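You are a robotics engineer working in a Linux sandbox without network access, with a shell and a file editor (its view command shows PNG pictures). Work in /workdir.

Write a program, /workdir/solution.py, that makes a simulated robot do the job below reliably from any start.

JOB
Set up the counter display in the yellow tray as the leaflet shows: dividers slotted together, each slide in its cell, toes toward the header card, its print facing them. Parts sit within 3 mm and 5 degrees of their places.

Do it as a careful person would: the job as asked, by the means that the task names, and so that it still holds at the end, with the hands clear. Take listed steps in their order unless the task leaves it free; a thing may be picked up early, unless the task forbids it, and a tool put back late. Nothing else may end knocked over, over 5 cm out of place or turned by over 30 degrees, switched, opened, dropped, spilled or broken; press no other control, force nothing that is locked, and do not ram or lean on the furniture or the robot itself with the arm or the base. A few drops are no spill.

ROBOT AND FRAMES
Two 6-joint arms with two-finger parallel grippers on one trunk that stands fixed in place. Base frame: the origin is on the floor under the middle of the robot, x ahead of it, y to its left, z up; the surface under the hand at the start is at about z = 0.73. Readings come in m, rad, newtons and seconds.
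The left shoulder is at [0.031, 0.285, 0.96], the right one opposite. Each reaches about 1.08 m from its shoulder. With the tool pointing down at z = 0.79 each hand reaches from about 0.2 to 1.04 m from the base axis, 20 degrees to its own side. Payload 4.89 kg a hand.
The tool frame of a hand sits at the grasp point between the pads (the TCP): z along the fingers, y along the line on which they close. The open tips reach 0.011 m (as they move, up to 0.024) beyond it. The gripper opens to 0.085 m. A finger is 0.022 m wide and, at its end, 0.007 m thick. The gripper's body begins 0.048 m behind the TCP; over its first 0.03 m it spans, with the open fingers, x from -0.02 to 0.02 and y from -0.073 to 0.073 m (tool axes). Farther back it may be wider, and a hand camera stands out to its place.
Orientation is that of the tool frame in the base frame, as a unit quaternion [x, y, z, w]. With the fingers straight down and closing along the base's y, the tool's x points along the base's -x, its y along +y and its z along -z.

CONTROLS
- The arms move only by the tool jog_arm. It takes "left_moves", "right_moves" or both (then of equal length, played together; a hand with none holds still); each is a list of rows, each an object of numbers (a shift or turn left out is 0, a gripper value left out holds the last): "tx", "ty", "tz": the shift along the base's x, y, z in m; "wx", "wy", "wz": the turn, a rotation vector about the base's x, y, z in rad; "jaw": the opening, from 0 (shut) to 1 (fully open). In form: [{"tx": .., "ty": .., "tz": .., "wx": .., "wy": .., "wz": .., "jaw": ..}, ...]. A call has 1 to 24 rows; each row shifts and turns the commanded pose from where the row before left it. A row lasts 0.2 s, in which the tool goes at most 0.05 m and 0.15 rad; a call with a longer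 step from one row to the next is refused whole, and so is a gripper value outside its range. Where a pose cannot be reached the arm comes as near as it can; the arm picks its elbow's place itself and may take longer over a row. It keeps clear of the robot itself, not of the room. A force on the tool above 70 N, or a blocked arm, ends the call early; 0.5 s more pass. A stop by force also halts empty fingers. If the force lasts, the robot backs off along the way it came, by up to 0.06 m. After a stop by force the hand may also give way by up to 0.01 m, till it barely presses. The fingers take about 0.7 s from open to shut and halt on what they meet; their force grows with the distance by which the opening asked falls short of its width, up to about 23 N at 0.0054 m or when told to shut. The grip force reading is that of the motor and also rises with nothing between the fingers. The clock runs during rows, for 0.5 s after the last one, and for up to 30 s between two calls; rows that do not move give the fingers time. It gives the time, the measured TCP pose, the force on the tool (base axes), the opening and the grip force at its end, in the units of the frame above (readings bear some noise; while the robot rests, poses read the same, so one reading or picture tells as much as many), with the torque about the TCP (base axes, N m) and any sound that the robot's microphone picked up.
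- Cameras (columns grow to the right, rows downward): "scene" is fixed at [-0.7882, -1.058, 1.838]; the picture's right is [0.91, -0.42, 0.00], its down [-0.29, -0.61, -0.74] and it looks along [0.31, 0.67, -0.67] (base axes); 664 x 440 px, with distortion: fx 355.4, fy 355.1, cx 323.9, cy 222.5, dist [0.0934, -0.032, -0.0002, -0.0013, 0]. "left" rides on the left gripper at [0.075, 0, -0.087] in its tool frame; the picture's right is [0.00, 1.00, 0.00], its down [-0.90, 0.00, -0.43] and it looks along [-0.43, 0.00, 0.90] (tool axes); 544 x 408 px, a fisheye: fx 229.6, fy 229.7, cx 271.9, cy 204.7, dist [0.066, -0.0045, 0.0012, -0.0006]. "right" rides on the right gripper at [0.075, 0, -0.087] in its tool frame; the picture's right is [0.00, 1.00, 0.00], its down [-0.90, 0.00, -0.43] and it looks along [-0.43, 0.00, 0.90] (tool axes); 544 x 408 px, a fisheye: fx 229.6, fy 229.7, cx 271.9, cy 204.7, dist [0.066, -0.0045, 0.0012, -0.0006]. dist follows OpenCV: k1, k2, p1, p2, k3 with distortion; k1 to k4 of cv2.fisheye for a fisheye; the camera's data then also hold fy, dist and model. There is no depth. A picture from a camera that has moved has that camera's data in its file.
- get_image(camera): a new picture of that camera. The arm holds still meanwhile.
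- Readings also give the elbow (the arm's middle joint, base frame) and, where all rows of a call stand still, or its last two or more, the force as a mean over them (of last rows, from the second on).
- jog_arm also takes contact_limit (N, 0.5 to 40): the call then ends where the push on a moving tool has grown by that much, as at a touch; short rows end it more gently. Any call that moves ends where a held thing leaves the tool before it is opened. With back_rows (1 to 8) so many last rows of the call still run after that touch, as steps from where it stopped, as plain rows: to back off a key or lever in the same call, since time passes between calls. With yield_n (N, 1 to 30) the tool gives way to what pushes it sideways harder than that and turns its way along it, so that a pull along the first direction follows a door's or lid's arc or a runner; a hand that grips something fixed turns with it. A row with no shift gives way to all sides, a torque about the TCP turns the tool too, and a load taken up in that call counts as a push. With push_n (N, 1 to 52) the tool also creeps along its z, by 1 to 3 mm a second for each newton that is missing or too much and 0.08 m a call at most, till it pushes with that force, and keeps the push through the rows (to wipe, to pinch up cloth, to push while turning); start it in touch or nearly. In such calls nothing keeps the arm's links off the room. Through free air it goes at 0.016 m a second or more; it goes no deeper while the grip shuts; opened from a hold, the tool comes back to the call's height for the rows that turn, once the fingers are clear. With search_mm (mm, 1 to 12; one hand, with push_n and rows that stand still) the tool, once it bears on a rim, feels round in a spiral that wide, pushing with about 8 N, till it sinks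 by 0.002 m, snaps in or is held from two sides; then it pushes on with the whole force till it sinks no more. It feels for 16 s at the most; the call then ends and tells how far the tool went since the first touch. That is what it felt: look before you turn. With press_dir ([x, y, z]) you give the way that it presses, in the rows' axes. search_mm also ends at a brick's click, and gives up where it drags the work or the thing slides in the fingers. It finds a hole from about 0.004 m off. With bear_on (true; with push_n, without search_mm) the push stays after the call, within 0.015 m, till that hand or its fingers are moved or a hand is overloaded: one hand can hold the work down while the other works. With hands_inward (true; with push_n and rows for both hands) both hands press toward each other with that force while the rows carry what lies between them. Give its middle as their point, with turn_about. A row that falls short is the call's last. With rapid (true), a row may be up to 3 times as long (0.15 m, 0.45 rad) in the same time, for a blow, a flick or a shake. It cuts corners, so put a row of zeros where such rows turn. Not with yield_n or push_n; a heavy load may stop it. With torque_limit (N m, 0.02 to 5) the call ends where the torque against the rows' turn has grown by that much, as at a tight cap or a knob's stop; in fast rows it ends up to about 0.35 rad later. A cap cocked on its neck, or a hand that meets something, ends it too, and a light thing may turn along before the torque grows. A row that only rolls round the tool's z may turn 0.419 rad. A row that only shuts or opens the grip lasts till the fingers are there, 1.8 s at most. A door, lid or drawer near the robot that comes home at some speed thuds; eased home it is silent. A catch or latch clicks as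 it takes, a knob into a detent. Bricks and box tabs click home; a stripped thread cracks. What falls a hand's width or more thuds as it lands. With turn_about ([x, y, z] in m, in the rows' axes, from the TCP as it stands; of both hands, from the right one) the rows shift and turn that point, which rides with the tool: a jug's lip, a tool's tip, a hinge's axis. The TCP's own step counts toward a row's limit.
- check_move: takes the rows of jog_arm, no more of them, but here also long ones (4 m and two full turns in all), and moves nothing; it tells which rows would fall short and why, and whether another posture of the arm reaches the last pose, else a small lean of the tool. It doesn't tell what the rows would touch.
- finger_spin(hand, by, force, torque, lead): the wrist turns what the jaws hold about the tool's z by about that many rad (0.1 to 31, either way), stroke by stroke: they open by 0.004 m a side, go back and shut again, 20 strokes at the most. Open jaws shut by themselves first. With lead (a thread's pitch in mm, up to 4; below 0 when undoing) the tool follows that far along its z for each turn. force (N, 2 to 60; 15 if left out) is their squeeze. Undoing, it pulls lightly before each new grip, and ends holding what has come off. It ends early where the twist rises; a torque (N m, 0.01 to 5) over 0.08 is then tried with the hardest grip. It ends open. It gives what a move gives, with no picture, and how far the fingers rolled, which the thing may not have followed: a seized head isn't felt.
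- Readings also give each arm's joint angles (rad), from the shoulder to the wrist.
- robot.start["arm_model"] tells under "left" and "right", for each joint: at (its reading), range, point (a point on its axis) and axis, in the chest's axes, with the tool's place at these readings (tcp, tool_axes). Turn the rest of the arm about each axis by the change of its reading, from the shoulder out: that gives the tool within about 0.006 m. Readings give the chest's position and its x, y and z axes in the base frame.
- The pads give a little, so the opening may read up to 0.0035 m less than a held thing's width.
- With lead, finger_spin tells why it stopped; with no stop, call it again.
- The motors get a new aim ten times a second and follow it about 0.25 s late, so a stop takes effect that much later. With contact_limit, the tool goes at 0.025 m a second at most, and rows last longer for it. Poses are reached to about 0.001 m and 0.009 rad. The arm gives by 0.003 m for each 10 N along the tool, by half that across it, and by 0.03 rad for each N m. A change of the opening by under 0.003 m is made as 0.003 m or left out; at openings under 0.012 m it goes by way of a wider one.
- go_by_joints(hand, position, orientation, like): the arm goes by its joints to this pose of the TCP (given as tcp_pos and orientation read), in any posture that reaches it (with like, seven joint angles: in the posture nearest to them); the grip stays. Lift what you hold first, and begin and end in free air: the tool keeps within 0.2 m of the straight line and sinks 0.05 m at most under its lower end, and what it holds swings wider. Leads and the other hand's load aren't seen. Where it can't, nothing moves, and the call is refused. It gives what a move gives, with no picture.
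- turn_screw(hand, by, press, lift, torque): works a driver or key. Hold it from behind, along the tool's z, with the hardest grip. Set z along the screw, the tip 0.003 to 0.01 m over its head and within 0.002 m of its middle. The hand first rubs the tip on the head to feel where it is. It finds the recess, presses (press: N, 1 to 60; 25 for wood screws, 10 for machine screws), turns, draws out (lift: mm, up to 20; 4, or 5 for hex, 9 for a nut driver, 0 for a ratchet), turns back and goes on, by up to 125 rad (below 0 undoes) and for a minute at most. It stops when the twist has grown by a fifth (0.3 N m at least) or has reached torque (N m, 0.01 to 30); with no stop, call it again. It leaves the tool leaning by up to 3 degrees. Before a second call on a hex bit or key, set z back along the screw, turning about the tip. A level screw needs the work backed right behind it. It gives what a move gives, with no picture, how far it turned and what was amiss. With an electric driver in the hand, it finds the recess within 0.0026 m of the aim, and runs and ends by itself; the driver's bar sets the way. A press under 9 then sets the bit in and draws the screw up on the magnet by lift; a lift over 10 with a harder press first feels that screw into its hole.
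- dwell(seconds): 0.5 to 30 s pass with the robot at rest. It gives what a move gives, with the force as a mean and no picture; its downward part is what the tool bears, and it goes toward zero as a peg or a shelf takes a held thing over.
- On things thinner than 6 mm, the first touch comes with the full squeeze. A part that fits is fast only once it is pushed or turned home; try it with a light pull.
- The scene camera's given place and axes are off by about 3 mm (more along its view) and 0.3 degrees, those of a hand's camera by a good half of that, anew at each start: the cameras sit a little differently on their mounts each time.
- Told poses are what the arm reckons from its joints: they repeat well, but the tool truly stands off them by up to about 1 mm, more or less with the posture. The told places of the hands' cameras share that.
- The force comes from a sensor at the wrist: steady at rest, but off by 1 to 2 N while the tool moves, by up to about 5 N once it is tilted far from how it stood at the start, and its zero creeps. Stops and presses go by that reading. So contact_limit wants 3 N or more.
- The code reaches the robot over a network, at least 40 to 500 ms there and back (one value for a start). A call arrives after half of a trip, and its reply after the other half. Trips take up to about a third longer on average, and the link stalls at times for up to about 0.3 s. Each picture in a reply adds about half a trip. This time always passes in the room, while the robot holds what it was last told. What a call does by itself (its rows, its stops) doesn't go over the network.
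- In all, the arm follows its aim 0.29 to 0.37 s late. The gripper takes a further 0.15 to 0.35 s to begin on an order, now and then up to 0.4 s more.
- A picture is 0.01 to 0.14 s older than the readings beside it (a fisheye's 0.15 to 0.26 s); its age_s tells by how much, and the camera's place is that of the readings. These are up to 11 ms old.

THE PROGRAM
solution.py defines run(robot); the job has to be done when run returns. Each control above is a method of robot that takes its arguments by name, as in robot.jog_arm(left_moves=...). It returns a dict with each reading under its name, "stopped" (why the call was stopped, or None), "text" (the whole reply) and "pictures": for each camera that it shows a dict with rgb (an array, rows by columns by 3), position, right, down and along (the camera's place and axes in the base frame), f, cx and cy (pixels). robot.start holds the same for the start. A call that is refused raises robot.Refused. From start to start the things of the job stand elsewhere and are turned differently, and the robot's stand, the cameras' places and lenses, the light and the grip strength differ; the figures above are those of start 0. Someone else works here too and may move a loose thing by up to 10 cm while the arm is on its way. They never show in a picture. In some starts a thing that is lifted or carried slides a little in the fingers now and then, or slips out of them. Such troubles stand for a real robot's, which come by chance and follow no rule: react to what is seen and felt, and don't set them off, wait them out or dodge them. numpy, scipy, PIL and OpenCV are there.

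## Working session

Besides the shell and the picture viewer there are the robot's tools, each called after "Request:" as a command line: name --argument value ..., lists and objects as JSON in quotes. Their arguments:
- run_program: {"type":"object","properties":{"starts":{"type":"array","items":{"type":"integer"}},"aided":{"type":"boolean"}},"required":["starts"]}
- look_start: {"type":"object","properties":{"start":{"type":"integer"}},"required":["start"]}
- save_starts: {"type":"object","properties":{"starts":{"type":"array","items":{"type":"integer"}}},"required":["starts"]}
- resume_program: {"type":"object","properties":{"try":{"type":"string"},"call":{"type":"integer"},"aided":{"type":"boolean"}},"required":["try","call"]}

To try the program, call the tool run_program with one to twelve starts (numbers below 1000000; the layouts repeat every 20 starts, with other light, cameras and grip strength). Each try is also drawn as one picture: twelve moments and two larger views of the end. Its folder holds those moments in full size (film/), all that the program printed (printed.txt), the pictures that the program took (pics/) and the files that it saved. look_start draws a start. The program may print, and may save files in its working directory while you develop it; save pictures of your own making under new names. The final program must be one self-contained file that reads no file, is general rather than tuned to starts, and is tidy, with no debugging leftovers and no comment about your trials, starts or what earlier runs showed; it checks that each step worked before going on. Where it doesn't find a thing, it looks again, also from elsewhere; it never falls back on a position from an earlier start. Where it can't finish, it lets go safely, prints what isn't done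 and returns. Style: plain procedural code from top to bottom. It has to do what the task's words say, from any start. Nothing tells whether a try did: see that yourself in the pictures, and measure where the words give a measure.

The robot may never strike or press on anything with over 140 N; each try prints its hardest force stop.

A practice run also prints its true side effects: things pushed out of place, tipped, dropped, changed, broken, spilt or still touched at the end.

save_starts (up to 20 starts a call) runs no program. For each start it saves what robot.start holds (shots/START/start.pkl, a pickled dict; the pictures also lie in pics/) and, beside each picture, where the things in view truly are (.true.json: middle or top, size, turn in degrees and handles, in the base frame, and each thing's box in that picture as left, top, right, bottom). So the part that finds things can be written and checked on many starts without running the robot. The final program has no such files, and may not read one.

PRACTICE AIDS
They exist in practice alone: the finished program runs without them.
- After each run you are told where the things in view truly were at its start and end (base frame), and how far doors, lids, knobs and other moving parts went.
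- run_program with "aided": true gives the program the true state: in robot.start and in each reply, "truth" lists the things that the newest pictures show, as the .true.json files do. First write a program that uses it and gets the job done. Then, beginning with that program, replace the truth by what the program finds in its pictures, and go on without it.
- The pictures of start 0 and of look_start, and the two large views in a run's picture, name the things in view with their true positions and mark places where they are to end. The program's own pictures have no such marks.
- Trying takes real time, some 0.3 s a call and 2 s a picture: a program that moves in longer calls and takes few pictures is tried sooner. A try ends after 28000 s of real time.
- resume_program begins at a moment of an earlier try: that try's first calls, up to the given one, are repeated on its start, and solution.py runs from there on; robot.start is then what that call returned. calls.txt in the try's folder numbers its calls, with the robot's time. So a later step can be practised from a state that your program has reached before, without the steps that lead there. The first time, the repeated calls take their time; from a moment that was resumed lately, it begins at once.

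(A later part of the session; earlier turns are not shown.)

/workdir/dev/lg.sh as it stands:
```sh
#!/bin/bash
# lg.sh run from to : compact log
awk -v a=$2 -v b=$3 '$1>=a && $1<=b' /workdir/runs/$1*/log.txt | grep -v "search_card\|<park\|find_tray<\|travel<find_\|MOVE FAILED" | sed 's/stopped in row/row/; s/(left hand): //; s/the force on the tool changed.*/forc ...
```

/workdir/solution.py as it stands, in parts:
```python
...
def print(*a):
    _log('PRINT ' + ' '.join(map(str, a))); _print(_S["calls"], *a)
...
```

```bash
cd /workdir; ls runs/020_start213 | grep -v pkl; head -c 600 runs/020_start213/printed.txt; echo; dev/lg.sh 020_start213 270 402 210
```

```text
calls.txt
film
film.png
log.txt
pics
printed.txt
solution.py
11 Trying again: the pictures of the tray do not agree.
282 Trying again: the right hand did not get to its place (stopped in row 4 (right hand): the held thing left the tool; the commanded pose is now the measured one).
383 Trying again: the orange slide is not lying in its cell.
400 Trying again: the left fingers did not get hold.
429 Trying again: the orange slide is not lying in its cell.
464 Trying again: the orange slide is not lying in its cell.
482 Trying again: both orange slides read as right ones.
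499 Trying again: the left fingers did not get hold.
528 Trying again: the orange slid
270  620 travel: r [817.1 -40.6 813.2] h-91.9 F[1.0, 0.5, -1.1] w85.2 g0.0 
271  620 look_down_on: LOOK right orange [0.818, -0.009, 0.756] y90 t0
271  620 see_tray: tray [745.6 93.4 730.0] y178.4 sh0.99
271  620 settle_slide: fit [819.3 -8.7 734.0] y178.9 sh0.95 intray [-76.5 100.0 4.0] y0.5
271  620 === 13 set_slide ('orange',)
273  625 find_slide: LOOK right 
273  625 find_slide: orange 
276  634 find_slide: LOOK right 
276  634 find_slide: orange [863.9 -115.0 730.0] y-3.2 | [819.6 -6.8 730.0] y-180.0
277  636 travel: r [852.1 -89.8 809.8] h87.1 F[-0.5, 0.2, -1.1] w85.2 g0.1 
278  636 look_down_on: LOOK right 
278  636 read_slide: fit [862.0 -115.1 730.0] y-3.8 sh0.89 intray [-122.2 205.2 0.0] y177.8
278  636 read_slide: WORD L0.22 R0.72
279  639 take_slide: r [875.5 -114.3 805.1] h86.3 F[-0.8, 0.8, -0.9] w66.4 g0.0 
280  642 feel: r [875.5 -114.3 772.3] h86.3 F[-0.4, 0.6, -0.8] w66.4 g0.0 
281  644 grasp: r [876.5 -114.4 775.7] h86.3 F[0.6, 1.1, 4.8] w30.8 g13.3 
282  646 travel: r [874.2 -114.3 835.0] h85.3 F[-0.7, 0.4, -1.3] w27.2 g0.0 STOP row 4 (right hand): the held thing left the tool
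282  646 PRINT Trying again: the right hand did not get to its place (row 4 (right hand): the held thing left the tool
288  666 find_stray: LOOK right 
290  672 find_stray: LOOK right 
292  677 find_stray: LOOK right 
292  677 find_stray: STRAY [819.1 -12.2 741.3] y178.1 p3.7 r22.3
293  684 travel: r [803.5 3.2 821.2] h88.0 F[-0.6, 0.4, -0.7] w66.0 g0.0 
294  686 take_slide: r [803.5 3.0 813.1] h88.4 F[0.0, 0.9, -0.1] w66.0 g0.0 
295  689 feel: r [803.3 3.0 780.8] h87.9 F[-0.3, 0.7, -0.3] w66.0 g0.1 
296  691 grasp: r [804.0 2.7 781.9] h87.9 F[-0.5, 0.8, 2.6] w32.4 g18.8 
297  694 travel: r [803.0 54.2 838.5] h88.4 F[0.3, 0.3, -1.0] w32.4 g19.3 
298  694 see_slide: LOOK right orange [0.816, 0.053, 0.809] y90 t23
298  694 see_tray: tray [745.1 93.4 730.0] y178.4 sh0.93
298  694 see_slide: fit [816.5 51.6 795.2] y179.0 p0.2 r-0.1 sh0.15 intray [-72.5 39.7 65.2] y0.6 p0.2 r-0.1
298  694 see_slide: fit [817.3 61.1 786.9] y-176.4 p-1.8 r-16.7 sh0.55 intray [-73.0 30.2 56.9] y5.2 p-1.8 r-16.7
299  697 carry_slide: r [803.7 66.6 826.0] h84.0 F[-0.4, 0.6, -1.0] w32.4 g19.1 
300  700 feel: r [802.6 67.3 788.0] h84.0 F[0.4, 0.9, -0.8] w32.4 g18.4 
301  700 see_slide: LOOK right orange [0.816, 0.056, 0.761] y86 t6
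301  700 see_tray: tray [745.2 93.2 730.0] y178.4 sh1.00
301  700 see_slide: fit [818.6 59.9 737.1] y178.7 r0.1 sh0.51 intray [-74.4 31.2 7.1] y0.3 r0.1
301  700 see_slide: fit [817.5 62.5 731.9] y178.3 p0.6 r-4.7 sh0.81 intray [-73.2 28.6 1.9] y-0.1 p0.6 r-4.7
302  703 feel: r [803.7 62.9 790.9] h84.0 F[0.2, 0.9, -0.9] w32.4 g18.6 
303  704 feel: r [804.6 62.8 791.5] h84.0 F[0.0, 0.6, -0.9] w32.4 g18.8 
304  706 set_jaws: r [804.6 62.8 791.5] h84.0 F[0.0, 0.8, -0.4] w61.6 g0.0 
305  708 let_go: r [804.5 61.9 830.9] h84.0 F[0.0, 0.5, -1.0] w61.6 g0.0 
307  716 travel: r [818.2 26.8 814.9] h-91.4 F[0.7, 0.5, -1.0] w85.2 g0.1 
308  716 look_down_on: LOOK right orange [0.816, 0.057, 0.756] y88 t0
308  716 see_tray: tray [745.5 93.2 730.0] y178.5 sh0.99
308  716 settle_slide: fit [817.7 57.3 734.0] y177.3 sh0.95 intray [-73.2 33.9 4.0] y-1.1
309  718 take_slide: r [804.3 54.6 809.0] h-92.7 F[0.7, 0.1, -1.1] w66.4 g0.0 
310  721 feel: r [804.1 54.5 778.3] h-92.7 F[0.6, 0.5, -1.0] w66.4 g0.0 
311  724 grasp: r [804.5 54.4 780.0] h-92.6 F[0.4, 0.7, 2.9] w31.2 g15.3 
312  725 feel: r [805.6 54.9 780.0] h-91.5 F[-0.4, 0.1, 1.3] w31.2 g15.2 
313  725 see_slide: LOOK right orange [0.819, 0.058, 0.757] y88 t2
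313  725 see_tray: tray [745.7 92.8 730.0] y178.5 sh0.95
313  725 see_slide: fit [819.3 58.2 737.0] y178.5 r0.4 sh0.74 intray [-74.4 32.6 7.0] y0.0 r0.4
314  727 feel: r [806.0 54.8 780.0] h-91.6 F[0.8, 0.5, -0.7] w31.2 g15.3 STOP row 3 (right hand): force
315  728 feel: r [806.0 54.8 780.0] h-91.5 F[0.9, 0.9, -0.6] w31.2 g15.2 STOP row 4 (right hand): force
316  730 feel: r [805.9 54.5 780.0] h-91.5 F[0.9, 0.6, -0.7] w31.2 g15.2 STOP row 4 (right hand): force
317  732 set_jaws: r [805.9 54.5 780.0] h-91.5 F[0.5, 0.7, -1.6] w62.4 g0.1 
318  734 let_go: r [806.2 54.6 819.7] h-91.5 F[0.4, 0.6, -1.8] w62.4 g0.1 
319  736 travel: r [818.7 26.6 813.0] h-91.5 F[0.8, 0.8, -0.9] w85.2 g0.0 
320  736 look_down_on: LOOK right 
320  736 see_tray: tray [745.9 93.3 730.0] y178.5 sh0.99
320  736 settle_slide: fit [820.9 58.5 734.0] y177.6 sh0.90 intray [-75.9 32.8 4.0] y-0.9
320  736 === 14 set_slide ('green',)
322  741 find_slide: LOOK right 
322  741 find_slide: green [685.0 -185.3 730.0] y-9.4 | [839.2 -272.6 730.0] y-5.0
324  749 travel: r [690.9 -154.2 808.6] h80.9 F[-1.0, 0.1, -0.4] w85.2 g0.0 
325  749 look_down_on: LOOK right 
325  749 read_slide: fit [684.8 -186.6 730.0] y-8.6 sh0.97 intray [53.6 281.5 0.0] y172.9
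325  749 read_slide: WORD L0.79 R0.47
326  751 take_slide: r [698.4 -185.4 805.8] h81.4 F[-0.8, 0.1, -0.6] w66.4 g0.1 
327  754 feel: r [699.0 -185.4 773.4] h81.4 F[-0.7, 0.3, -0.1] w66.4 g0.0 
328  757 grasp: r [699.8 -185.1 775.5] h81.5 F[-1.1, 1.2, 4.4] w31.2 g15.9 
330  765 travel: r [806.2 121.9 837.6] h-91.5 F[0.6, 0.1, -1.7] w31.2 g15.3 
331  765 see_slide: LOOK right green s[0.82, 0.125, 0.815] y88 t2
331  765 see_tray: tray [745.8 93.3 730.0] y178.5 sh0.90
331  765 see_slide: fit [820.1 126.0 793.6] y177.5 p0.6 r1.0 sh0.75 intray [-73.4 -34.6 63.6] y-1.0 p0.6 r1.0
332  767 carry_slide: r [808.6 119.3 820.4] h-90.6 F[0.5, 0.4, -1.6] w31.2 g15.1 
333  770 feel: r [808.5 119.3 781.1] h-90.6 F[0.7, 0.4, -1.3] w31.2 g15.0 
334  770 see_slide: LOOK right green s[0.822, 0.123, 0.759] y89 t2
334  770 see_tray: tray [746.1 93.4 730.0] y178.5 sh0.95
334  770 see_slide: fit [821.9 123.9 737.4] y178.7 p-0.1 r0.4 sh0.58 intray [-75.0 -32.5 7.4] y0.2 p-0.1 r0.4
334  770 see_slide: fit [823.4 123.6 736.9] y178.4 p1.1 r2.5 sh0.76 intray [-76.5 -32.2 6.9] y-0.0 p1.1 r2.5
335  772 feel: r [807.7 120.3 780.0] h-90.6 F[1.4, 0.7, 0.4] w31.2 g15.7 
336  773 feel: r [807.1 120.2 779.9] h-90.6 F[2.1, 0.0, 1.5] w31.2 g15.5 
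337  775 set_jaws: r [806.8 121.0 778.1] h-90.6 F[0.2, 0.3, -1.4] w62.4 g0.1 
338  777 let_go: r [806.7 120.9 817.9] h-90.6 F[0.8, 0.0, -1.4] w62.4 g0.0 
339  779 travel: r [821.1 93.8 813.6] h-91.5 F[0.5, 0.3, -0.9] w85.2 g0.0 
340  779 look_down_on: LOOK right green s[0.821, 0.125, 0.756] y89 t0
340  779 see_tray: tray [745.8 93.5 730.0] y178.5 sh0.96
340  779 settle_slide: fit [821.9 125.1 734.0] y178.9 sh1.00 intray [-75.3 -33.5 4.0] y0.4
340  779 === 15 set_slide ('green',)
342  785 find_slide: LOOK right 
342  785 find_slide: green [839.3 -272.9 730.0] y-5.0
344  792 travel: r [842.5 -242.1 810.9] h84.7 F[-0.9, 0.1, -0.5] w85.2 g0.1 
345  792 look_down_on: LOOK right 
345  792 read_slide: fit [838.3 -273.2 730.0] y-4.3 sh0.98 intray [-101.9 364.1 0.0] y177.2
345  792 read_slide: WORD L0.34 R0.69
346  794 take_slide: r [852.3 -271.1 805.7] h86.0 F[-0.8, 0.1, -1.2] w66.4 g0.1 
347  797 feel: r [852.5 -270.9 772.9] h85.5 F[-1.0, 0.1, -0.3] w66.4 g0.1 
348  800 grasp: r [853.3 -270.4 774.6] h85.6 F[0.6, -0.8, 3.7] w31.2 g15.8 
350  808 travel: r [809.0 188.9 837.7] h-91.3 F[0.3, 0.4, -1.4] w30.8 g15.1 
351  808 see_slide: LOOK right green s[0.823, 0.192, 0.816] y88 t3
351  808 see_tray: tray [745.5 93.4 730.0] y178.4 sh0.96
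351  808 see_slide: fit [822.8 193.4 794.3] y178.2 p0.2 r0.9 sh0.51 intray [-74.5 -102.1 64.3] y-0.3 p0.2 r0.9
351  808 see_slide: fit [825.6 193.5 795.4] y177.4 p-2.2 r-1.9 sh0.78 intray [-77.2 -102.2 65.4] y-1.0 p-2.2 r-1.9
352  810 carry_slide: r [804.6 187.9 817.9] h-90.3 F[0.8, 0.1, -1.1] w30.8 g15.8 
353  814 feel: r [805.5 187.7 780.7] h-90.3 F[0.1, 1.0, -1.3] w30.8 g15.3 STOP row 12 (right hand): force
354  814 see_slide: LOOK right green s[0.82, 0.19, 0.76] y89 t6
354  814 see_tray: tray [745.6 93.1 730.0] y178.4 sh0.98
354  814 see_slide: fit [823.5 190.0 738.7] y178.6 p-0.1 r0.2 sh0.86 intray [-75.2 -99.0 8.7] y0.1 p-0.1 r0.2
355  815 feel: r [805.7 188.0 780.6] h-90.3 F[0.3, 0.8, -0.6] w30.8 g15.8 STOP row 3 (right hand): force
356  817 feel: r [805.6 188.0 780.6] h-90.3 F[0.5, 1.2, -0.6] w30.8 g15.1 STOP row 3 (right hand): force
357  818 feel: r [805.6 188.1 780.6] h-90.3 F[0.0, 0.5, 0.0] w30.8 g15.6 STOP row 3 (right hand): force
358  820 set_jaws: r [805.7 188.1 780.7] h-90.3 F[0.1, 0.6, -1.3] w62.4 g0.1 
359  822 let_go: r [806.0 188.1 820.4] h-90.3 F[0.2, 0.5, -1.6] w62.4 g0.0 
360  824 travel: r [822.2 160.1 813.7] h-91.5 F[0.0, 0.6, -0.9] w85.2 g0.1 
361  824 look_down_on: LOOK right green s[0.82, 0.191, 0.756] y91 t0
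361  824 see_tray: tray [745.4 93.3 730.0] y178.5 sh0.93
361  824 settle_slide: fit [821.1 191.5 734.0] y-178.8 sh0.91 intray [-73.0 -100.2 4.0] y2.8
362  826 take_slide: r [807.6 188.1 809.3] h-88.9 F[0.7, -0.2, -1.2] w66.4 g0.0 
363  829 feel: r [807.8 188.1 777.4] h-88.4 F[-0.1, 0.2, -1.2] w66.4 g0.1 
364  831 grasp: r [807.6 187.8 778.9] h-88.4 F[0.1, 0.7, 2.5] w31.2 g14.9 
365  833 feel: r [809.4 189.0 779.2] h-91.7 F[-0.4, 0.2, -0.8] w31.2 g15.1 
366  833 see_slide: LOOK right green s[0.823, 0.192, 0.758] y88 t3
366  833 see_tray: tray [745.6 93.2 730.0] y178.4 sh0.90
366  833 see_slide: fit [823.0 192.3 735.6] y178.8 p-0.1 r0.4 sh0.53 intray [-74.6 -101.2 5.6] y0.4 p-0.1 r0.4
366  833 see_slide: fit [825.5 192.4 736.8] y179.0 p0.4 r-1.1 sh0.88 intray [-77.1 -101.4 6.8] y0.6 p0.4 r-1.1
367  835 feel: r [808.2 188.3 779.3] h-92.2 F[-0.1, 0.2, -0.6] w31.2 g14.8 STOP row 4 (right hand): force
368  836 feel: r [808.1 188.3 779.4] h-92.2 F[0.6, 0.4, -0.9] w31.2 g14.7 STOP row 3 (right hand): force
369  838 feel: r [807.8 188.3 779.4] h-92.2 F[0.4, 0.3, -0.3] w31.2 g14.5 STOP row 4 (right hand): force
370  840 set_jaws: r [807.8 188.3 779.5] h-92.2 F[0.3, 0.4, -0.9] w62.4 g0.1 
371  842 let_go: r [807.6 188.2 819.1] h-92.2 F[0.5, 0.0, -1.8] w62.4 g0.2 
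372  844 travel: r [823.1 160.3 813.7] h-91.8 F[0.4, 0.7, -0.7] w85.2 g0.1 
373  844 look_down_on: LOOK right 
373  844 see_tray: tray [745.4 93.2 730.0] y178.4 sh0.98
373  844 settle_slide: fit [823.2 191.3 734.0] y178.4 sh0.89 intray [-75.0 -100.2 4.0] y-0.0
373  844 === 16 check_slides ()
374  847 travel: r [742.5 1.8 889.8] h-91.4 F[0.6, 0.2, -0.6] w85.2 g0.1 
375  847 check_slides: LOOK right 
375  847 see_tray: tray [745.8 93.6 730.0] y178.5 sh0.97
375  847 check_slides: fit [671.5 62.0 734.0] y-178.4 sh0.98 intray [73.4 33.6 4.0] y3.1
376  850 travel: r [674.0 31.0 813.2] h-91.4 F[0.5, 0.5, -0.1] w85.2 g0.0 
377  850 look_down_on: LOOK right 
377  850 see_tray: tray [745.4 93.1 730.0] y178.5 sh1.00
377  850 settle_slide: fit [672.5 61.8 734.0] y-179.1 sh0.87 intray [72.0 33.3 4.0] y2.4
377  850 check_slides: fit [670.3 -3.8 734.0] y-179.8 sh0.95 intray [72.5 98.9 4.0] y1.8
378  853 travel: r [669.9 -36.7 814.0] h-91.8 F[0.7, 0.3, -0.9] w85.2 g0.1 
379  853 look_down_on: LOOK right 
379  853 see_tray: tray [745.7 93.2 730.0] y178.4 sh0.99
379  853 settle_slide: fit [670.5 -4.4 734.0] y-179.6 sh0.92 intray [72.4 99.7 4.0] y2.0
379  853 check_slides: fit [675.9 129.1 734.0] y178.7 sh0.89 intray [70.8 -33.9 4.0] y0.3
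379  853 check_slides: fit [675.7 195.2 734.0] y-178.3 sh0.59 intray [72.9 -99.9 4.0] y3.3
380  856 travel: r [676.8 164.8 813.5] h-91.8 F[0.5, 0.8, -0.8] w85.2 g0.0 
381  856 look_down_on: LOOK right 
381  856 see_tray: tray [745.6 92.8 730.0] y178.4 sh1.00
381  856 settle_slide: fit [676.2 194.8 734.0] y179.8 sh0.93 intray [72.2 -100.0 4.0] y1.4
381  856 check_slides: fit [815.0 -4.4 734.0] y177.1 sh0.22 intray [-72.1 95.2 4.0] y-1.3
382  860 travel: r [817.0 -41.2 813.4] h-91.4 F[1.1, 0.3, -0.7] w85.2 g0.2 
383  860 look_down_on: LOOK right 
383  860 see_tray: tray [746.1 93.6 730.0] y178.4 sh0.99
383  860 settle_slide: fit [818.0 -5.1 734.0] y177.5 sh0.06 intray [-74.7 96.6 4.0] y-0.9
383  860 PRINT Trying again: the orange slide is not lying in its cell.
389  879 find_stray: LOOK right 
391  885 find_stray: LOOK right 
393  890 find_stray: LOOK right 
393  890 find_stray: STRAY [819.0 54.2 756.3] y-177.9 p-18.2 r9.1
395  905 travel: l [818.7 61.1 839.3] h92.2 F[-0.1, -1.1, 1.4] w66.4 g0.2 
396  906 take_slide: l [818.5 60.4 831.2] h92.0 F[0.6, -1.5, 1.3] w66.4 g0.1 
397  909 feel: l [818.6 60.7 798.7] h92.0 F[-0.5, -1.3, 2.0] w66.4 g0.0 
398  911 grasp: l [818.6 60.5 799.0] h92.2 F[-0.2, -1.0, 1.5] w28.4 g0.2 
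399  912 grasp: l [818.6 60.6 798.9] h92.2 F[0.1, -1.3, 1.7] w28.4 g0.0 
400  914 set_jaws: l [818.6 60.5 798.9] h92.2 F[-0.1, -1.3, 1.5] w66.4 g0.0 
400  914 PRINT Trying again: the left fingers did not get hold.
```

```bash
cd /workdir && for r in runs/013_* runs/020_*; do echo "== $r"; grep -B2 "left the tool" $r/log.txt | grep -v "PRINT\|MOVE FAILED\|^--" | cut -c1-170; done; grep -h "grasp<take_slide" runs/020_*/log.txt | awk '{print $(NF-1), $NF}' | sort | uniq -c | sort -k2 | awk '{printf "%s %s %s; ", $1,$2,$3}'
```

```text
== runs/013_start101
215  505 feel<take_slide: r [667.4 -396.4 773.7] h-92.7 F[0.0, 0.1, 0.5] w66.2 g0.1 
216  508 set_jaws<take_slide: r [667.3 -396.6 774.6] h-92.7 F[-0.3, 0.2, 3.2] w36.4 g7.3 
217  510 travel<carry_slide: r [656.0 -288.0 838.6] h-92.2 F[-0.1, -0.1, 0.3] w32.8 g0.0 STOP stopped in row 8 (right hand): the held thing left the tool; the commanded p
== runs/013_start103
== runs/013_start104
261  612 feel<take_slide: r [491.8 -47.8 773.3] h-75.6 F[-0.5, 0.6, -1.0] w65.9 g0.1 
262  615 set_jaws<take_slide: r [492.2 -48.1 775.2] h-75.8 F[-0.6, 0.2, 3.5] w31.4 g26.0 
263  616 travel<carry_slide: r [491.6 -48.2 804.2] h-75.8 F[-0.4, 0.0, -2.1] w34.0 g0.0 STOP stopped in row 2 (right hand): the held thing left the tool; the commanded po
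369  844 take_slide<settle_slide: r [516.9 130.1 809.7] h-95.0 F[-0.6, -0.3, -0.9] w66.2 g0.0 
370  847 feel<take_slide: r [517.0 130.4 777.3] h-95.5 F[-0.8, -0.2, -0.1] w66.2 g0.1 
371  850 set_jaws<take_slide: r [517.2 130.1 776.9] h-95.1 F[-0.5, -0.4, -0.8] w43.7 g0.7 STOP stopped in row 3 (right hand): the held thing left the tool; the commanded 
== runs/013_start105
107  252 feel<take_card: l [714.0 464.6 779.4] h1.1 F[-0.3, 0.3, 0.3] w15.6 g0.1 
108  254 set_jaws<take_card: l [714.0 464.6 779.4] h1.1 F[-0.5, 0.3, 0.3] w2.8 g36.5 
109  256 take_card<set_divider: l [713.6 464.4 839.4] h1.1 F[0.0, 0.2, 0.4] w0.0 g33.6 STOP stopped in row 7 (left hand): the held thing left the tool; the commanded pose
== runs/013_start106
== runs/013_start107
== runs/020_start205
274  633 feel<take_slide: r [829.2 -46.2 773.2] h83.1 F[0.3, -0.2, 0.2] w65.9 g0.1 
275  635 grasp<take_slide: r [830.2 -46.1 777.0] h83.2 F[1.1, -0.6, 5.0] w32.0 g12.8 
276  637 travel<carry_slide: r [826.9 -41.1 834.9] h77.6 F[0.3, -0.7, -0.3] w28.1 g0.1 STOP stopped in row 4 (right hand): the held thing left the tool; the commanded pos
== runs/020_start208
155  407 feel<take_slide: r [829.9 -291.2 773.7] h-86.7 F[-1.6, -0.7, -0.5] w66.6 g0.0 
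156  410 grasp<take_slide: r [830.4 -291.6 775.6] h-86.7 F[-1.1, -0.7, 2.1] w31.4 g14.7 
157  413 travel<carry_slide: r [828.0 -69.0 838.1] h-90.0 F[-1.6, -1.4, -1.0] w26.2 g0.0 STOP stopped in row 11 (right hand): the held thing left the tool; the commanded 
210  548 feel<take_slide: r [953.6 -467.2 772.4] h-85.2 F[-0.9, -0.4, 0.6] w66.6 g0.1 
211  551 grasp<take_slide: r [954.5 -467.2 775.3] h-85.2 F[0.6, -0.4, 5.2] w31.4 g14.0 
212  553 travel<carry_slide: r [953.6 -467.1 832.6] h-85.1 F[-0.4, -0.3, -0.5] w25.9 g0.1 STOP stopped in row 3 (right hand): the held thing left the tool; the commanded 
== runs/020_start209
== runs/020_start210
== runs/020_start211
== runs/020_start213
280  642 feel<take_slide: r [875.5 -114.3 772.3] h86.3 F[-0.4, 0.6, -0.8] w66.4 g0.0 
281  644 grasp<take_slide: r [876.5 -114.4 775.7] h86.3 F[0.6, 1.1, 4.8] w30.8 g13.3 
282  646 travel<carry_slide: r [874.2 -114.3 835.0] h85.3 F[-0.7, 0.4, -1.3] w27.2 g0.0 STOP stopped in row 4 (right hand): the held thing left the tool; the commanded po
1 w28.4 g0.0; 1 w28.4 g0.2; 2 w28.4 g0.3; 1 w30.8 g13.3; 1 w31.2 g14.7; 1 w31.2 g14.9; 1 w31.2 g15.3; 2 w31.2 g15.4; 1 w31.2 g15.6; 1 w31.2 g15.7; 1 w31.2 g15.8; 2 w31.2 g15.9; 2 w31.2 g16.0; 1 w31.2 g16.2; 1 w31.3 g14.2; 1 w31.3 g14.3; 1 w31.3 g14.9; 1 w31.3 g15.0; 1 w31.3 g15.1; 2 w31.3 g15.2; 1 w31.3 g15.7; 1 w31.4 g14.0; 1 w31.4 g14.6; 4 w31.4 g14.7; 1 w31.4 g14.8; 1 w31.4 g14.9; 1 w31.4 g15.2; 2 w31.4 g15.5; 1 w31.6 g11.8; 1 w31.6 g13.4; 1 w31.6 g13.6; 1 w31.6 g15.1; 1 w31.6 g15.4; 1 w31.6 g15.5; 1 w31.6 g15.7; 1 w31.7 g14.3; 1 w31.7 g14.8; 1 w31.7 g15.0; 1 w31.7 g15.2; 1 w31.7 g15.3; 2 w32.0 g11.4; 1 w32.0 g11.5; 1 w32.0 g11.6; 1 w32.0 g12.4; 2 w32.0 g12.5; 1 w32.0 g12.8; 1 w32.0 g12.9; 1 w32.0 g13.0; 3 w32.0 g13.1; 2 w32.0 g13.2; 1 w32.0 g13.3; 4 w32.0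 g13.5; 1 w32.0 g13.6; 1 w32.0 g13.9; 1 w32.0 g14.3; 1 w32.0 g14.5; 1 w32.4 g12.0; 1 w32.4 g12.5; 1 w32.4 g12.6; 1 w32.4 g13.2; 1 w32.4 g13.5; 1 w32.4 g13.7; 1 w32.4 g14.0; 1 w32.4 g14.2; 1 w32.4 g18.8; 1 w32.8 g12.8; 1 w37.1 g28.6; 
```

```bash
cd /workdir && dev/lg.sh 020_start205 270 440 200 | grep -v "see_tray\|LOOK right $"
```

```text
270  625 find_slide: orange [773.4 59.4 730.0] y-175.1 | [817.4 -45.2 730.0] y-5.2
271  628 travel: r [806.7 -21.5 809.6] h85.0 F[0.1, -0.5, -0.1] w85.0 g0.1 
272  628 read_slide: fit [815.8 -46.2 730.0] y-6.8 sh0.86 intray [-111.2 206.3 0.0] y170.0
272  628 read_slide: WORD L0.26 R0.77
273  630 take_slide: r [830.1 -45.6 804.2] h83.1 F[0.3, -0.1, 0.0] w65.9 g0.0 
274  633 feel: r [829.2 -46.2 773.2] h83.1 F[0.3, -0.2, 0.2] w65.9 g0.1 
275  635 grasp: r [830.2 -46.1 777.0] h83.2 F[1.1, -0.6, 5.0] w32.0 g12.8 
276  637 travel: r [826.9 -41.1 834.9] h77.6 F[0.3, -0.7, -0.3] w28.1 g0.1 STOP row 4 (right hand): the held thing left the tool
276  637 PRINT Trying again: the right hand did not get to its place (row 4 (right hand): the held thing left the tool
286  669 find_stray: STRAY [796.7 -44.9 729.2] y-4.4 p2.1 r-0.6
289  681 find_slide: orange 
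292  691 find_slide: orange [773.5 59.3 730.0] y-175.1 | [796.8 -44.4 730.0] y-3.7
293  694 travel: r [798.8 -14.1 809.9] h86.7 F[0.4, -0.5, 0.3] w85.0 g0.1 
294  694 look_down_on: LOOK right orange [0.731, -0.06, 0.752] y-96 t0
294  694 read_slide: fit [796.8 -44.4 730.0] y-3.7 sh0.00 intray [-92.3 203.5 0.0] y173.2
294  694 PRINT Trying again: the orange slide is not where it was.
304  725 find_stray: STRAY [729.8 -59.4 729.7] y-5.9 p2.2 r0.3
307  736 find_slide: orange 
310  746 find_slide: orange [773.6 59.0 730.0] y-175.4 | [729.9 -60.0 730.0] y-5.7
311  749 travel: r [732.8 -29.0 809.4] h84.1 F[0.1, -0.7, 0.5] w85.0 g0.0 
312  749 read_slide: fit [729.5 -60.1 730.0] y-6.6 sh0.85 intray [-24.2 215.5 0.0] y170.3
312  749 read_slide: WORD L0.27 R0.72
313  751 take_slide: r [742.9 -57.8 806.0] h83.3 F[-0.2, 0.2, 0.3] w66.3 g0.0 
314  754 feel: r [743.1 -58.7 773.3] h83.3 F[0.2, -0.6, 0.2] w66.3 g0.1 
315  757 grasp: r [743.3 -58.6 775.3] h83.3 F[-0.6, -1.1, 4.4] w32.0 g13.3 
317  765 travel: r [757.4 118.8 837.9] h-86.8 F[-0.8, -0.2, -1.1] w32.0 g12.0 
318  765 see_slide: LOOK right orange [0.771, 0.123, 0.816] y93 t3
318  765 see_slide: fit [770.9 124.5 794.8] y-176.9 p0.2 r0.7 sh0.50 intray [-75.7 33.7 64.8] y0.0 p0.2 r0.7
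318  765 see_slide: fit [773.0 125.0 795.0] y-177.2 p-1.0 r-3.0 sh0.88 intray [-77.8 33.3 65.0] y-0.2 p-1.0 r-3.0
319  767 carry_slide: r [753.1 121.0 818.6] h-86.8 F[-0.8, 0.5, -0.9] w32.0 g12.6 
320  770 feel: r [754.1 120.9 781.1] h-86.3 F[-0.2, 0.4, 0.1] w32.0 g12.7 STOP row 12 (right hand): force
321  770 see_slide: LOOK right orange [0.768, 0.124, 0.76] y94 t5
321  770 see_slide: fit [770.6 124.3 738.5] y-176.7 p0.1 r0.2 sh0.90 intray [-75.0 33.8 8.5] y0.3 p0.1 r0.2
322  772 feel: r [754.0 120.7 781.0] h-86.3 F[-0.4, 0.1, 0.1] w32.0 g13.3 STOP row 3 (right hand): force
323  774 set_jaws: r [754.1 120.9 781.1] h-86.3 F[-0.2, 0.2, -0.4] w62.0 g0.1 
324  776 let_go: r [754.1 120.9 821.0] h-86.3 F[-0.8, 0.0, -1.1] w62.0 g0.0 
325  778 travel: r [772.5 93.5 813.7] h-87.0 F[-0.7, 0.1, 0.0] w85.0 g0.1 
326  778 look_down_on: LOOK right orange [0.768, 0.125, 0.756] y94 t0
326  778 settle_slide: fit [768.7 126.4 734.0] y-175.9 sh0.90 intray [-73.4 31.3 4.0] y1.1
327  780 take_slide: r [755.4 122.1 809.4] h-86.0 F[-0.4, 0.4, -0.8] w65.9 g0.0 
328  783 feel: r [755.6 121.8 777.7] h-85.6 F[-0.8, 0.5, 0.0] w65.9 g0.1 
329  785 grasp: r [755.1 121.5 779.5] h-85.6 F[-1.8, -0.6, 2.7] w32.0 g13.9 
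330  786 feel: r [757.3 121.2 779.3] h-87.0 F[-2.3, 0.3, 2.0] w32.0 g12.0 
331  786 see_slide: LOOK right orange [0.771, 0.125, 0.758] y93 t3
331  786 see_slide: fit [770.7 126.7 735.7] y-176.9 p0.2 r0.3 sh0.53 intray [-75.3 31.7 5.7] y0.0 p0.2 r0.3
331  786 see_slide: fit [772.8 126.9 737.6] y-177.1 p-2.1 r-1.6 sh0.97 intray [-77.4 31.6 7.6] y-0.2 p-2.1 r-1.6
332  788 feel: r [757.2 120.8 779.5] h-86.9 F[-1.0, 0.3, 0.0] w32.0 g12.1 STOP row 3 (right hand): force
333  789 feel: r [756.9 120.7 779.7] h-86.9 F[-0.9, 0.2, -0.5] w32.0 g12.0 STOP row 3 (right hand): force
334  791 feel: r [756.6 120.3 780.1] h-86.9 F[-1.3, -0.2, 0.5] w31.6 g12.0 STOP row 3 (right hand): force
335  793 set_jaws: r [756.7 120.3 780.2] h-86.9 F[-0.4, 0.2, -1.0] w62.0 g0.0 
336  795 let_go: r [756.9 120.2 819.4] h-86.9 F[-0.6, 0.4, -1.1] w62.0 g0.0 
337  797 travel: r [772.5 93.7 813.7] h-86.9 F[-0.7, 0.6, -0.6] w85.0 g0.1 
338  797 settle_slide: fit [770.5 125.5 734.0] y-175.4 sh0.90 intray [-75.1 32.4 4.0] y1.6
338  797 === 14 set_slide ('green',)
340  802 find_slide: green [850.5 -223.9 730.0] y7.0
342  811 travel: r [846.6 -191.9 810.2] h97.3 F[0.1, -0.1, 0.6] w85.0 g0.0 
343  811 read_slide: fit [849.9 -225.1 730.0] y7.9 sh0.92 intray [-136.0 386.7 0.0] y-175.1
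343  811 read_slide: WORD L0.37 R0.72
344  813 take_slide: r [863.3 -219.3 805.1] h98.0 F[-0.2, -0.2, 0.6] w65.9 g0.0 
345  816 feel: r [862.1 -220.5 774.2] h97.9 F[-0.2, -0.2, 1.0] w65.9 g0.2 
346  819 grasp: r [862.0 -220.3 775.8] h97.4 F[-0.5, -0.9, 4.8] w32.0 g12.4 
348  828 travel: r [749.8 254.4 838.4] h-86.8 F[-0.4, 0.4, -0.9] w32.0 g12.2 
349  828 see_slide: LOOK right green s[0.763, 0.259, 0.816] y93 t3
349  828 see_slide: fit [763.0 260.2 794.7] y-177.3 p-0.2 r0.7 sh0.65 intray [-75.1 -102.7 64.7] y-0.3 p-0.2 r0.7
350  830 carry_slide: r [749.0 251.2 819.8] h-86.9 F[-0.1, 0.2, -1.1] w32.0 g11.9 
351  833 feel: r [750.4 251.5 780.4] h-86.3 F[-0.4, 0.8, -0.8] w32.0 g12.0 
352  833 see_slide: LOOK right green s[0.764, 0.256, 0.758] y94 t3
352  833 see_slide: fit [763.6 257.2 737.2] y-176.5 p-0.2 r0.3 sh0.55 intray [-75.0 -99.6 7.2] y0.5 p-0.2 r0.3
352  833 see_slide: fit [765.0 256.0 737.4] y-176.2 p-1.2 r4.3 sh0.97 intray [-76.4 -98.4 7.4] y0.8 p-1.2 r4.3
353  835 feel: r [749.4 251.9 780.2] h-86.8 F[-1.0, 1.1, 0.5] w32.0 g12.2 STOP row 3 (right hand): force
354  836 feel: r [749.6 252.3 780.2] h-86.8 F[-0.5, 0.9, 0.0] w32.0 g12.3 STOP row 3 (right hand): force
355  838 feel: r [749.7 252.2 780.3] h-86.8 F[-0.4, 1.0, -0.1] w32.0 g12.2 STOP row 3 (right hand): force
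356  840 set_jaws: r [749.7 252.2 780.4] h-86.8 F[-0.3, 0.6, -0.7] w62.4 g0.1 
357  842 let_go: r [749.4 252.3 819.6] h-86.8 F[-0.9, -0.2, -1.0] w62.4 g0.1 
358  844 travel: r [765.7 226.8 813.5] h-87.0 F[-0.6, 0.6, -0.7] w85.0 g0.1 
359  844 settle_slide: fit [762.8 257.8 734.0] y-176.5 sh0.91 intray [-75.9 -99.9 4.0] y0.5
359  844 === 15 set_slide ('green',)
361  850 find_slide: green 
364  859 find_slide: green [654.9 -124.0 730.0] y-0.5
365  862 travel: r [654.3 -93.0 810.0] h89.9 F[0.3, -0.6, 0.3] w85.0 g0.0 
366  862 read_slide: fit [654.8 -123.9 730.0] y-1.0 sh0.97 intray [52.3 275.6 0.0] y175.9
366  862 read_slide: WORD L0.83 R0.50
367  864 take_slide: r [668.6 -121.0 805.3] h88.6 F[-0.3, -0.2, 0.2] w66.3 g0.1 
368  867 feel: r [668.8 -120.7 773.2] h88.9 F[0.1, -0.6, 0.4] w66.3 g0.1 
369  870 grasp: r [669.2 -120.5 775.3] h88.9 F[1.4, -0.9, 4.7] w32.0 g13.5 
371  878 travel: r [752.6 186.4 838.1] h-87.1 F[-0.9, 0.2, -0.8] w32.0 g12.0 
372  878 see_slide: LOOK right green s[0.766, 0.191, 0.816] y93 t2
372  878 see_slide: fit [765.9 191.9 794.1] y-178.1 p0.2 r0.6 sh0.80 intray [-74.3 -34.0 64.1] y-1.1 p0.2 r0.6
373  880 carry_slide: r [753.9 185.4 819.5] h-86.1 F[-0.8, 0.1, -0.6] w32.0 g12.6 
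374  883 feel: r [754.0 185.4 780.5] h-86.1 F[-0.8, 0.7, -0.3] w32.0 g12.4 
375  883 see_slide: LOOK right green s[0.767, 0.191, 0.758] y94 t2
375  883 see_slide: fit [767.2 190.9 737.4] y-176.8 p0.2 r0.5 sh0.90 intray [-74.9 -32.8 7.4] y0.1 p0.2 r0.5
376  885 feel: r [753.9 185.8 779.5] h-86.1 F[-0.4, 0.4, 0.1] w32.0 g12.3 STOP row 3 (right hand): force
377  887 set_jaws: r [753.9 185.7 779.5] h-86.1 F[-0.7, 0.3, 0.2] w62.0 g0.1 
378  889 let_go: r [754.0 185.5 819.1] h-86.1 F[-0.4, 0.4, -1.2] w62.0 g0.0 
379  891 travel: r [768.9 160.7 813.5] h-86.9 F[-0.6, 0.8, -0.9] w85.0 g0.1 
380  891 settle_slide: fit [766.7 190.9 734.0] y-176.6 sh0.96 intray [-74.6 -33.0 4.0] y0.4
380  891 === 16 check_slides ()
381  895 travel: r [699.1 62.8 889.6] h-87.1 F[-0.6, 0.2, -0.4] w85.0 g0.0 
382  895 check_slides: fit [623.3 116.3 734.0] y-175.4 sh0.98 intray [71.9 34.0 4.0] y1.5
382  895 check_slides: fit [627.6 49.7 734.0] y-175.9 sh0.95 intray [71.2 100.8 4.0] y0.9
382  895 check_slides: fit [616.7 252.6 734.0] y-172.8 sh0.64 intray [71.0 -102.4 4.0] y4.1
383  898 travel: r [618.1 219.5 813.8] h-86.8 F[-0.3, 0.2, -0.5] w85.0 g0.1 
384  898 settle_slide: fit [618.3 252.2 734.0] y-175.2 sh0.89 intray [70.1 -102.1 4.0] y1.7
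385  900 take_slide: r [605.1 247.3 809.3] h-85.1 F[-0.4, 0.0, -0.7] w65.9 g0.0 
386  903 feel: r [605.1 247.4 777.7] h-85.1 F[-0.5, 0.3, -0.7] w65.9 g0.0 
387  905 grasp: r [604.9 247.1 779.5] h-85.0 F[-1.6, -0.4, 2.7] w32.0 g13.6 
388  907 feel: r [604.5 247.2 780.1] h-87.0 F[-1.2, -0.2, 1.9] w32.0 g11.8 
389  907 see_slide: fit [617.9 252.4 736.6] y-176.7 p0.2 r0.7 sh0.59 intray [70.3 -102.3 6.6] y0.3 p0.2 r0.7
389  907 see_slide: fit [620.5 253.0 739.0] y-177.0 p-0.2 r-3.1 sh0.97 intray [67.7 -102.8 9.0] y-0.0 p-0.2 r-3.1
390  908 feel: r [604.2 246.9 780.2] h-87.0 F[-0.9, 0.0, 0.2] w32.0 g12.5 STOP row 3 (right hand): force
391  910 feel: r [604.1 247.0 780.3] h-87.0 F[-1.3, 0.0, 0.0] w32.0 g11.6 STOP row 3 (right hand): force
392  911 feel: r [604.6 247.0 780.3] h-87.0 F[-1.0, 0.0, -0.2] w32.0 g12.1 STOP row 3 (right hand): force
393  913 set_jaws: r [605.4 247.7 779.4] h-87.0 F[-0.5, 0.5, -1.0] w62.4 g0.1 
394  915 let_go: r [605.6 248.3 819.4] h-87.0 F[-1.0, 0.3, -1.1] w62.4 g0.1 
395  917 travel: r [618.7 218.6 813.6] h-87.0 F[-1.1, 0.2, -0.7] w85.0 g0.1 
396  917 settle_slide: fit [619.7 251.8 734.0] y-176.3 sh0.87 intray [68.9 -101.6 4.0] y0.6
397  919 take_slide: r [606.3 247.4 809.6] h-86.5 F[-0.4, 0.2, -0.6] w66.3 g0.1 
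398  922 feel: r [606.5 247.4 777.3] h-86.6 F[-0.8, 0.3, -0.8] w66.3 g0.0 
399  925 grasp: r [606.1 247.6 781.1] h-86.2 F[-2.7, -0.1, 7.8] w37.1 g28.6 
400  926 feel: r [605.2 247.1 785.3] h-86.6 F[-2.4, -0.8, 5.0] w35.1 g23.7 STOP row 3 (right hand): force
401  926 see_slide: LOOK right pink sl[0.619, 0.251, 0.765] y93 t10
401  926 see_slide: fit [618.0 251.9 741.7] y-176.8 p-0.6 r-0.3 sh0.46 intray [70.2 -101.8 11.7] y0.2 p-0.6 r-0.3
401  926 see_slide: fit [621.6 251.5 743.1] y-177.4 p-2.4 r2.4 sh0.74 intray [66.6 -101.3 13.1] y-0.4 p-2.4 r2.4
402  928 feel: r [605.8 247.2 786.4] h-86.6 F[-2.6, 0.2, 1.2] w31.6 g12.4 STOP row 1 (right hand): force
403  929 feel: r [606.9 247.3 785.5] h-86.7 F[-1.2, 0.3, 0.3] w31.2 g10.0 STOP row 3 (right hand): force
404  930 feel: r [606.7 247.1 785.8] h-86.7 F[-1.0, 0.3, 0.1] w30.8 g9.1 STOP row 3 (right hand): force
405  932 set_jaws: r [607.5 247.8 785.3] h-86.7 F[-0.5, -0.2, -0.9] w62.4 g0.0 
406  934 let_go: r [607.5 247.8 825.1] h-86.7 F[-0.6, -0.1, -1.1] w62.4 g0.0 
407  936 travel: r [618.9 219.7 813.8] h-86.7 F[-1.0, 0.0, -0.5] w85.0 g0.0 
408  936 look_down_on: LOOK right pink sl[0.621, 0.253, 0.756] y94 t0
408  936 settle_slide: fit [621.3 254.3 734.0] y-174.9 sh0.91 intray [67.4 -104.0 4.0] y2.1
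408  936 PRINT Trying again: the pink slide does not stay in its place.
420  970 find_stray: STRAY [620.5 253.9 734.1] y-175.1 p1.5 r0.7
422  983 travel: r [620.9 219.4 813.4] h-87.3 F[-0.8, 0.2, -0.1] w85.0 g0.0 
423  983 settle_slide: fit [620.8 254.4 734.0] y-174.6 sh0.89 intray [68.0 -103.7 4.0] y2.4
424  985 take_slide: r [607.5 250.1 809.7] h-84.8 F[-0.9, -0.4, -0.3] w66.3 g0.1 
425  988 feel: r [607.3 249.9 776.7] h-84.2 F[-0.8, 0.3, -0.3] w66.3 g0.0 
426  991 grasp: r [607.3 250.0 778.8] h-84.2 F[-2.6, -0.7, 3.4] w32.4 g13.2 
427  992 feel: r [606.9 249.4 779.1] h-84.9 F[-1.3, 0.4, 2.3] w31.6 g11.3 STOP row 2 (right hand): force
428  992 see_slide: LOOK right pink sl[0.62, 0.254, 0.759] y95 t5
428  992 see_slide: fit [620.0 254.5 735.4] y-175.0 p-0.1 r0.3 sh0.50 intray [68.1 -104.1 5.4] y2.1 p-0.1 r0.3
428  992 see_slide: fit [622.9 255.9 742.8] y-176.3 p-0.5 r-3.8 sh0.90 intray [65.2 -105.4 12.8] y0.8 p-0.5 r-3.8
429  994 feel: r [606.9 249.0 779.2] h-85.3 F[-1.9, 0.6, 2.5] w32.0 g11.3 STOP row 3 (right hand): force
430  995 feel: r [607.1 248.9 779.1] h-85.7 F[-1.8, -1.1, 2.9] w31.6 g11.4 STOP row 3 (right hand): force
431  996 feel: r [606.9 248.9 779.3] h-85.6 F[-0.8, 0.9, 0.6] w31.6 g11.1 STOP row 3 (right hand): force
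432  998 set_jaws: r [607.6 250.0 778.6] h-85.6 F[-0.8, 0.5, -0.5] w62.0 g0.1 
433 1000 let_go: r [607.7 250.0 818.0] h-85.6 F[-0.1, 0.7, -1.0] w62.0 g0.1 
434 1002 travel: r [619.2 219.6 813.7] h-87.1 F[-0.3, 0.2, -0.8] w85.0 g0.0 
435 1002 settle_slide: fit [620.4 254.5 734.0] y-174.4 sh0.89 intray [68.2 -104.1 4.0] y2.6
436 1005 take_slide: r [606.8 249.0 809.0] h-84.4 F[-0.4, 0.0, -0.7] w65.9 g0.1 
437 1008 feel: r [607.5 250.0 778.1] h-84.2 F[-0.7, 0.2, -0.2] w65.9 g0.0 
438 1010 grasp: r [607.4 250.0 779.8] h-84.3 F[-0.7, 0.5, 1.8] w32.0 g12.5 
439 1012 feel: r [605.1 247.2 780.3] h-87.0 F[-0.1, 1.6, 2.1] w31.6 g11.4 
440 1012 see_slide: fit [618.2 252.1 736.6] y-177.2 p-0.2 r0.1 sh0.48 intray [70.4 -101.9 6.6] y-0.3 p-0.2 r0.1
440 1012 see_slide: fit [620.4 251.5 739.9] y-177.8 p-0.8 r4.2 sh0.76 intray [68.3 -101.3 9.9] y-0.8 p-0.8 r4.2
```

```bash
cd /workdir && cat > dev/laystat.py <<'E'
import re,sys,glob,numpy as np
for pat in sys.argv[1:]:
  allerr=[]
  for d in sorted(glob.glob('/workdir/runs/'+pat)):
    L=open(d+'/log.txt').read().split('\n'); first=False; errs=[]; re_=0; loose=0; n=0; rise=[]
    for i,l in enumerate(L):
        if '=== ' in l: first='set_slide' in l
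        if 'take_slide<settle_slide' in l: re_+=1
        if 'see_slide' in l and ' fit ' in l:
            if 'see_slide' in L[i-1] and ' fit ' in L[i-1]: loose+=1
            else: n+=1
        m=re.search(r'settle_slide.*fit .*intray \[(\S+) (\S+) \S+\] y(\S+)',l)
        if m and first:
            x,y,a=map(float,m.groups()); ex=x-(71 if x>0 else -75); ey=y-min((-100.5,-33.5,33.5,100.5),key=lambda c:abs(c-y))
            errs.append((ex,ey,a)); first=False
    allerr+=errs
    print(d[-12:],'regrips',re_,'loose %d/%d'%(loose,n),' '.join('(%.1f %.1f %.1f)'%e for e in errs))
  e=np.array(allerr); print('mean',e.mean(0).round(2),'sd',e.std(0).round(2))
E
python3 dev/laystat.py '013_*' '020_*'; sed -n '270,278p' runs/020_start205/calls.txt | cut -c1-200; cat runs/014_start104/printed.txt | head -40; grep -n "SLIDE_SHUT\|SLIDE_OPEN" runs/013_start104/solution.py
```

```text
013_start101 regrips 0 loose 0/16 (0.3 -0.7 -0.3) (1.1 -0.3 -0.8) (1.2 -0.3 -0.5) (1.2 -0.5 -0.8) (0.7 0.9 0.2) (0.5 1.4 -1.0) (-0.3 0.0 -1.4) (0.2 0.9 0.1)
013_start103 regrips 0 loose 0/16 (0.5 -0.9 -0.7) (1.0 -0.1 -0.4) (1.1 0.2 -0.9) (0.5 -0.6 -0.4) (0.0 -0.5 -0.8) (0.4 0.9 -0.9) (0.5 -0.5 -0.1) (0.7 0.2 -1.5)
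013_start104 regrips 4 loose 2/17 (-1.0 -0.3 -0.2) (2.2 -0.2 -1.1) (-0.5 -0.3 -1.0) (-0.8 0.4 -0.6) (-0.7 0.0 -1.1) (-0.1 -0.1 -0.4) (-0.2 -0.3 -0.1) (2.3 0.5 -1.4)
013_start105 regrips 0 loose 0/0 
013_start106 regrips 1 loose 3/17 (-0.2 -0.5 -0.3) (0.8 -0.1 -1.1) (-0.1 -0.6 -0.5) (0.3 -0.8 -0.6) (-0.9 -0.5 -1.5) (-0.7 -0.1 -0.2) (-0.1 -0.2 -0.6) (3.3 -0.5 -0.5)
013_start107 regrips 0 loose 0/16 (-0.6 -0.3 -0.8) (0.3 -0.1 -0.8) (-0.2 0.1 -0.7) (0.8 -0.4 -0.1) (-0.7 0.1 -1.1) (-0.1 0.2 -0.6) (-0.6 -0.4 -0.2) (-0.5 -0.6 -1.2)
mean [ 0.29 -0.12 -0.67] sd [0.91 0.5  0.43]
020_start205 regrips 9 loose 12/25 (-0.4 0.3 0.8) (-0.3 0.4 1.4) (1.4 1.5 0.8) (-0.7 0.8 0.9) (-0.5 0.1 1.3) (1.6 -2.2 1.1) (-0.9 0.6 0.5) (0.4 0.5 0.4)
020_start208 regrips 6 loose 10/22 (0.0 -0.7 0.2) (1.6 -0.4 -3.5) (2.0 0.4 -1.8) (-0.6 -0.3 -0.4) (-0.4 -1.1 -1.2) (-0.3 -0.2 -0.5) (-0.6 -0.4 0.1) (3.2 -0.5 -1.4)
020_start209 regrips 1 loose 3/17 (0.4 -0.1 -0.8) (-0.6 -0.7 -0.9) (0.0 0.2 -0.9) (-0.7 -0.4 -1.2) (-0.5 -0.8 -0.7) (-0.2 0.2 -0.7) (-1.1 -0.3 -1.1) (1.9 -0.4 -1.2)
020_start210 regrips 0 loose 0/16 (-0.1 -0.4 -1.2) (0.9 -0.9 -1.2) (0.1 0.2 -0.5) (0.3 -0.2 -1.0) (-0.1 -1.1 -0.9) (-0.4 0.0 -1.0) (-0.1 -0.3 -0.5) (0.4 -0.3 -0.9)
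020_start211 regrips 3 loose 5/19 (0.0 -1.0 -0.3) (2.7 -0.7 -0.7) (-0.7 -0.8 -0.4) (-0.6 -0.2 -0.3) (0.1 -0.2 -0.8) (-2.7 0.0 -0.6) (-0.4 -0.3 0.0) (2.2 -1.9 -0.6)
020_start213 regrips 5 loose 13/29 (2.1 -1.2 0.9) (1.5 -0.7 2.1) (-0.8 0.3 0.1) (2.9 1.4 0.4) (-1.5 -0.5 0.5) (1.8 0.4 -1.1) (-0.3 0.0 0.4) (2.0 0.3 2.8)
mean [ 0.29 -0.24 -0.28] sd [1.24 0.69 1.06]
270 625.4 s get_image
271 628.1 s jog_arm
272 628.3 s get_image
273 630.4 s jog_arm
274 633.4 s jog_arm
275 635.4 s jog_arm
276 637.1 s jog_arm
277 642.2 s jog_arm
278 647.5 s jog_arm
shut 0.034 393.0 w36.6 g1.8 [-1.1, 0.3, -1.5] None
  wait 395.2 w32.6 g32.1 [-0.2, -0.4, 3.3] None
  wait 395.8 w35.5 g5.8 [-1.2, -0.2, -0.3] stopped in row 1 (right hand): the held thing left the tool; the commanded pose is now the measured one
  wait 396.8 w35.5 g5.9 [-0.6, 0.3, -0.7] None
open 398.8 w66.2 g0.1 [-0.8, -0.1, -0.8] None
shut 0.034 401.7 w42.2 g6.3 [-0.6, -0.6, 0.0] stopped in row 3 (right hand): the held thing left the tool; the commanded pose is now the measured one
  wait 403.2 w34.8 g6.6 [-0.5, -0.1, 1.3] None
  wait 404.2 w34.8 g7.2 [-0.3, -0.2, 1.5] None
  wait 405.2 w34.8 g7.3 [-0.3, 0.2, 1.4] None
open 407.1 w66.2 g0.2 [-0.5, -0.1, -0.9] None
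shut 0.034 409.9 w30.3 g22.1 [-0.1, -0.4, 2.1] None
  wait 411.7 w34.8 g1.2 [-0.3, 0.1, -1.1] None
  wait 413.6 w35.2 g2.9 [-0.7, -0.1, -0.9] None
  wait 415.1 w34.4 g8.3 [-0.3, -0.5, -0.6] None
open 417.1 w67.0 g0.1 [-0.2, -0.1, -1.5] None
shut 0.028 420.1 w31.1 g11.9 [-0.8, -0.3, 1.3] None
  wait 421.3 w31.4 g15.1 [-0.2, 0.3, 1.2] None
  wait 422.2 w31.4 g14.8 [-0.3, 0.2, 1.3] None
  wait 423.2 w31.4 g15.3 [-0.4, 0.0, 1.0] None
open 425.2 w66.2 g0.0 [-0.9, 0.1, -1.3] None
shut 0.028 427.8 w31.1 g17.4 [-1.2, -0.1, 2.1] None
  wait 428.8 w31.1 g16.9 [-1.0, 0.0, 1.8] None
  wait 429.8 w31.1 g16.8 [-1.1, -0.1, 1.8] None
  wait 430.7 w31.1 g16.3 [-1.0, -0.2, 1.8] None
open 432.7 w65.9 g0.2 [-0.7, -0.1, -0.6] None
shut 0.028 435.3 w31.1 g15.6 [-0.7, 0.0, 2.1] None
  wait 436.2 w31.1 g16.5 [-0.5, 0.2, 2.0] None
  wait 437.2 w31.1 g16.9 [-0.5, 0.0, 1.8] None
  wait 438.1 w31.1 g17.1 [-0.3, -0.2, 2.0] None
open 439.9 w65.9 g0.1 [-0.2, 0.0, -1.1] None
[687.7 -129.5 820.7] h-86.2 tilt 155.18
[687.7 -129.4 828.7] h-86.2 tilt 155.18
[687.7 -129.3 820.6] h-86.2 tilt 155.18
[687.8 -129.3 812.2] h-86.2 tilt 155.18
[687.7 -129.5 820.5] h-86.2 tilt 155.18
[687.7 -129.4 828.5] h-86.2 tilt 155.18
[687.7 -129.2 820.4] h-86.2 tilt 155.18
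[687.7 -129.7 812.7] h-86.2 tilt 155.18
[687.8 -129.5 820.1] h-86.2 tilt 155.18
[687.8 -129.7 828.3] h-86.2 tilt 155.18
40:SLIDE_OPEN, SLIDE_SHUT = 0.066, 0.034
999:    move(w, hand, shifted(slide @ grip, 0.032 * Z), pace=0.02, opening=SLIDE_OPEN)
1002:    set_jaws(w, hand, SLIDE_SHUT)
1004:        set_jaws(w, hand, SLIDE_OPEN)
1045:    travel(w, hand, shifted(slide @ strap_grip(yaw, lean), 0.04 * Z), opening=SLIDE_OPEN)
1093:    let_go(w, w.hand, SLIDE_OPEN - 0.004)
```

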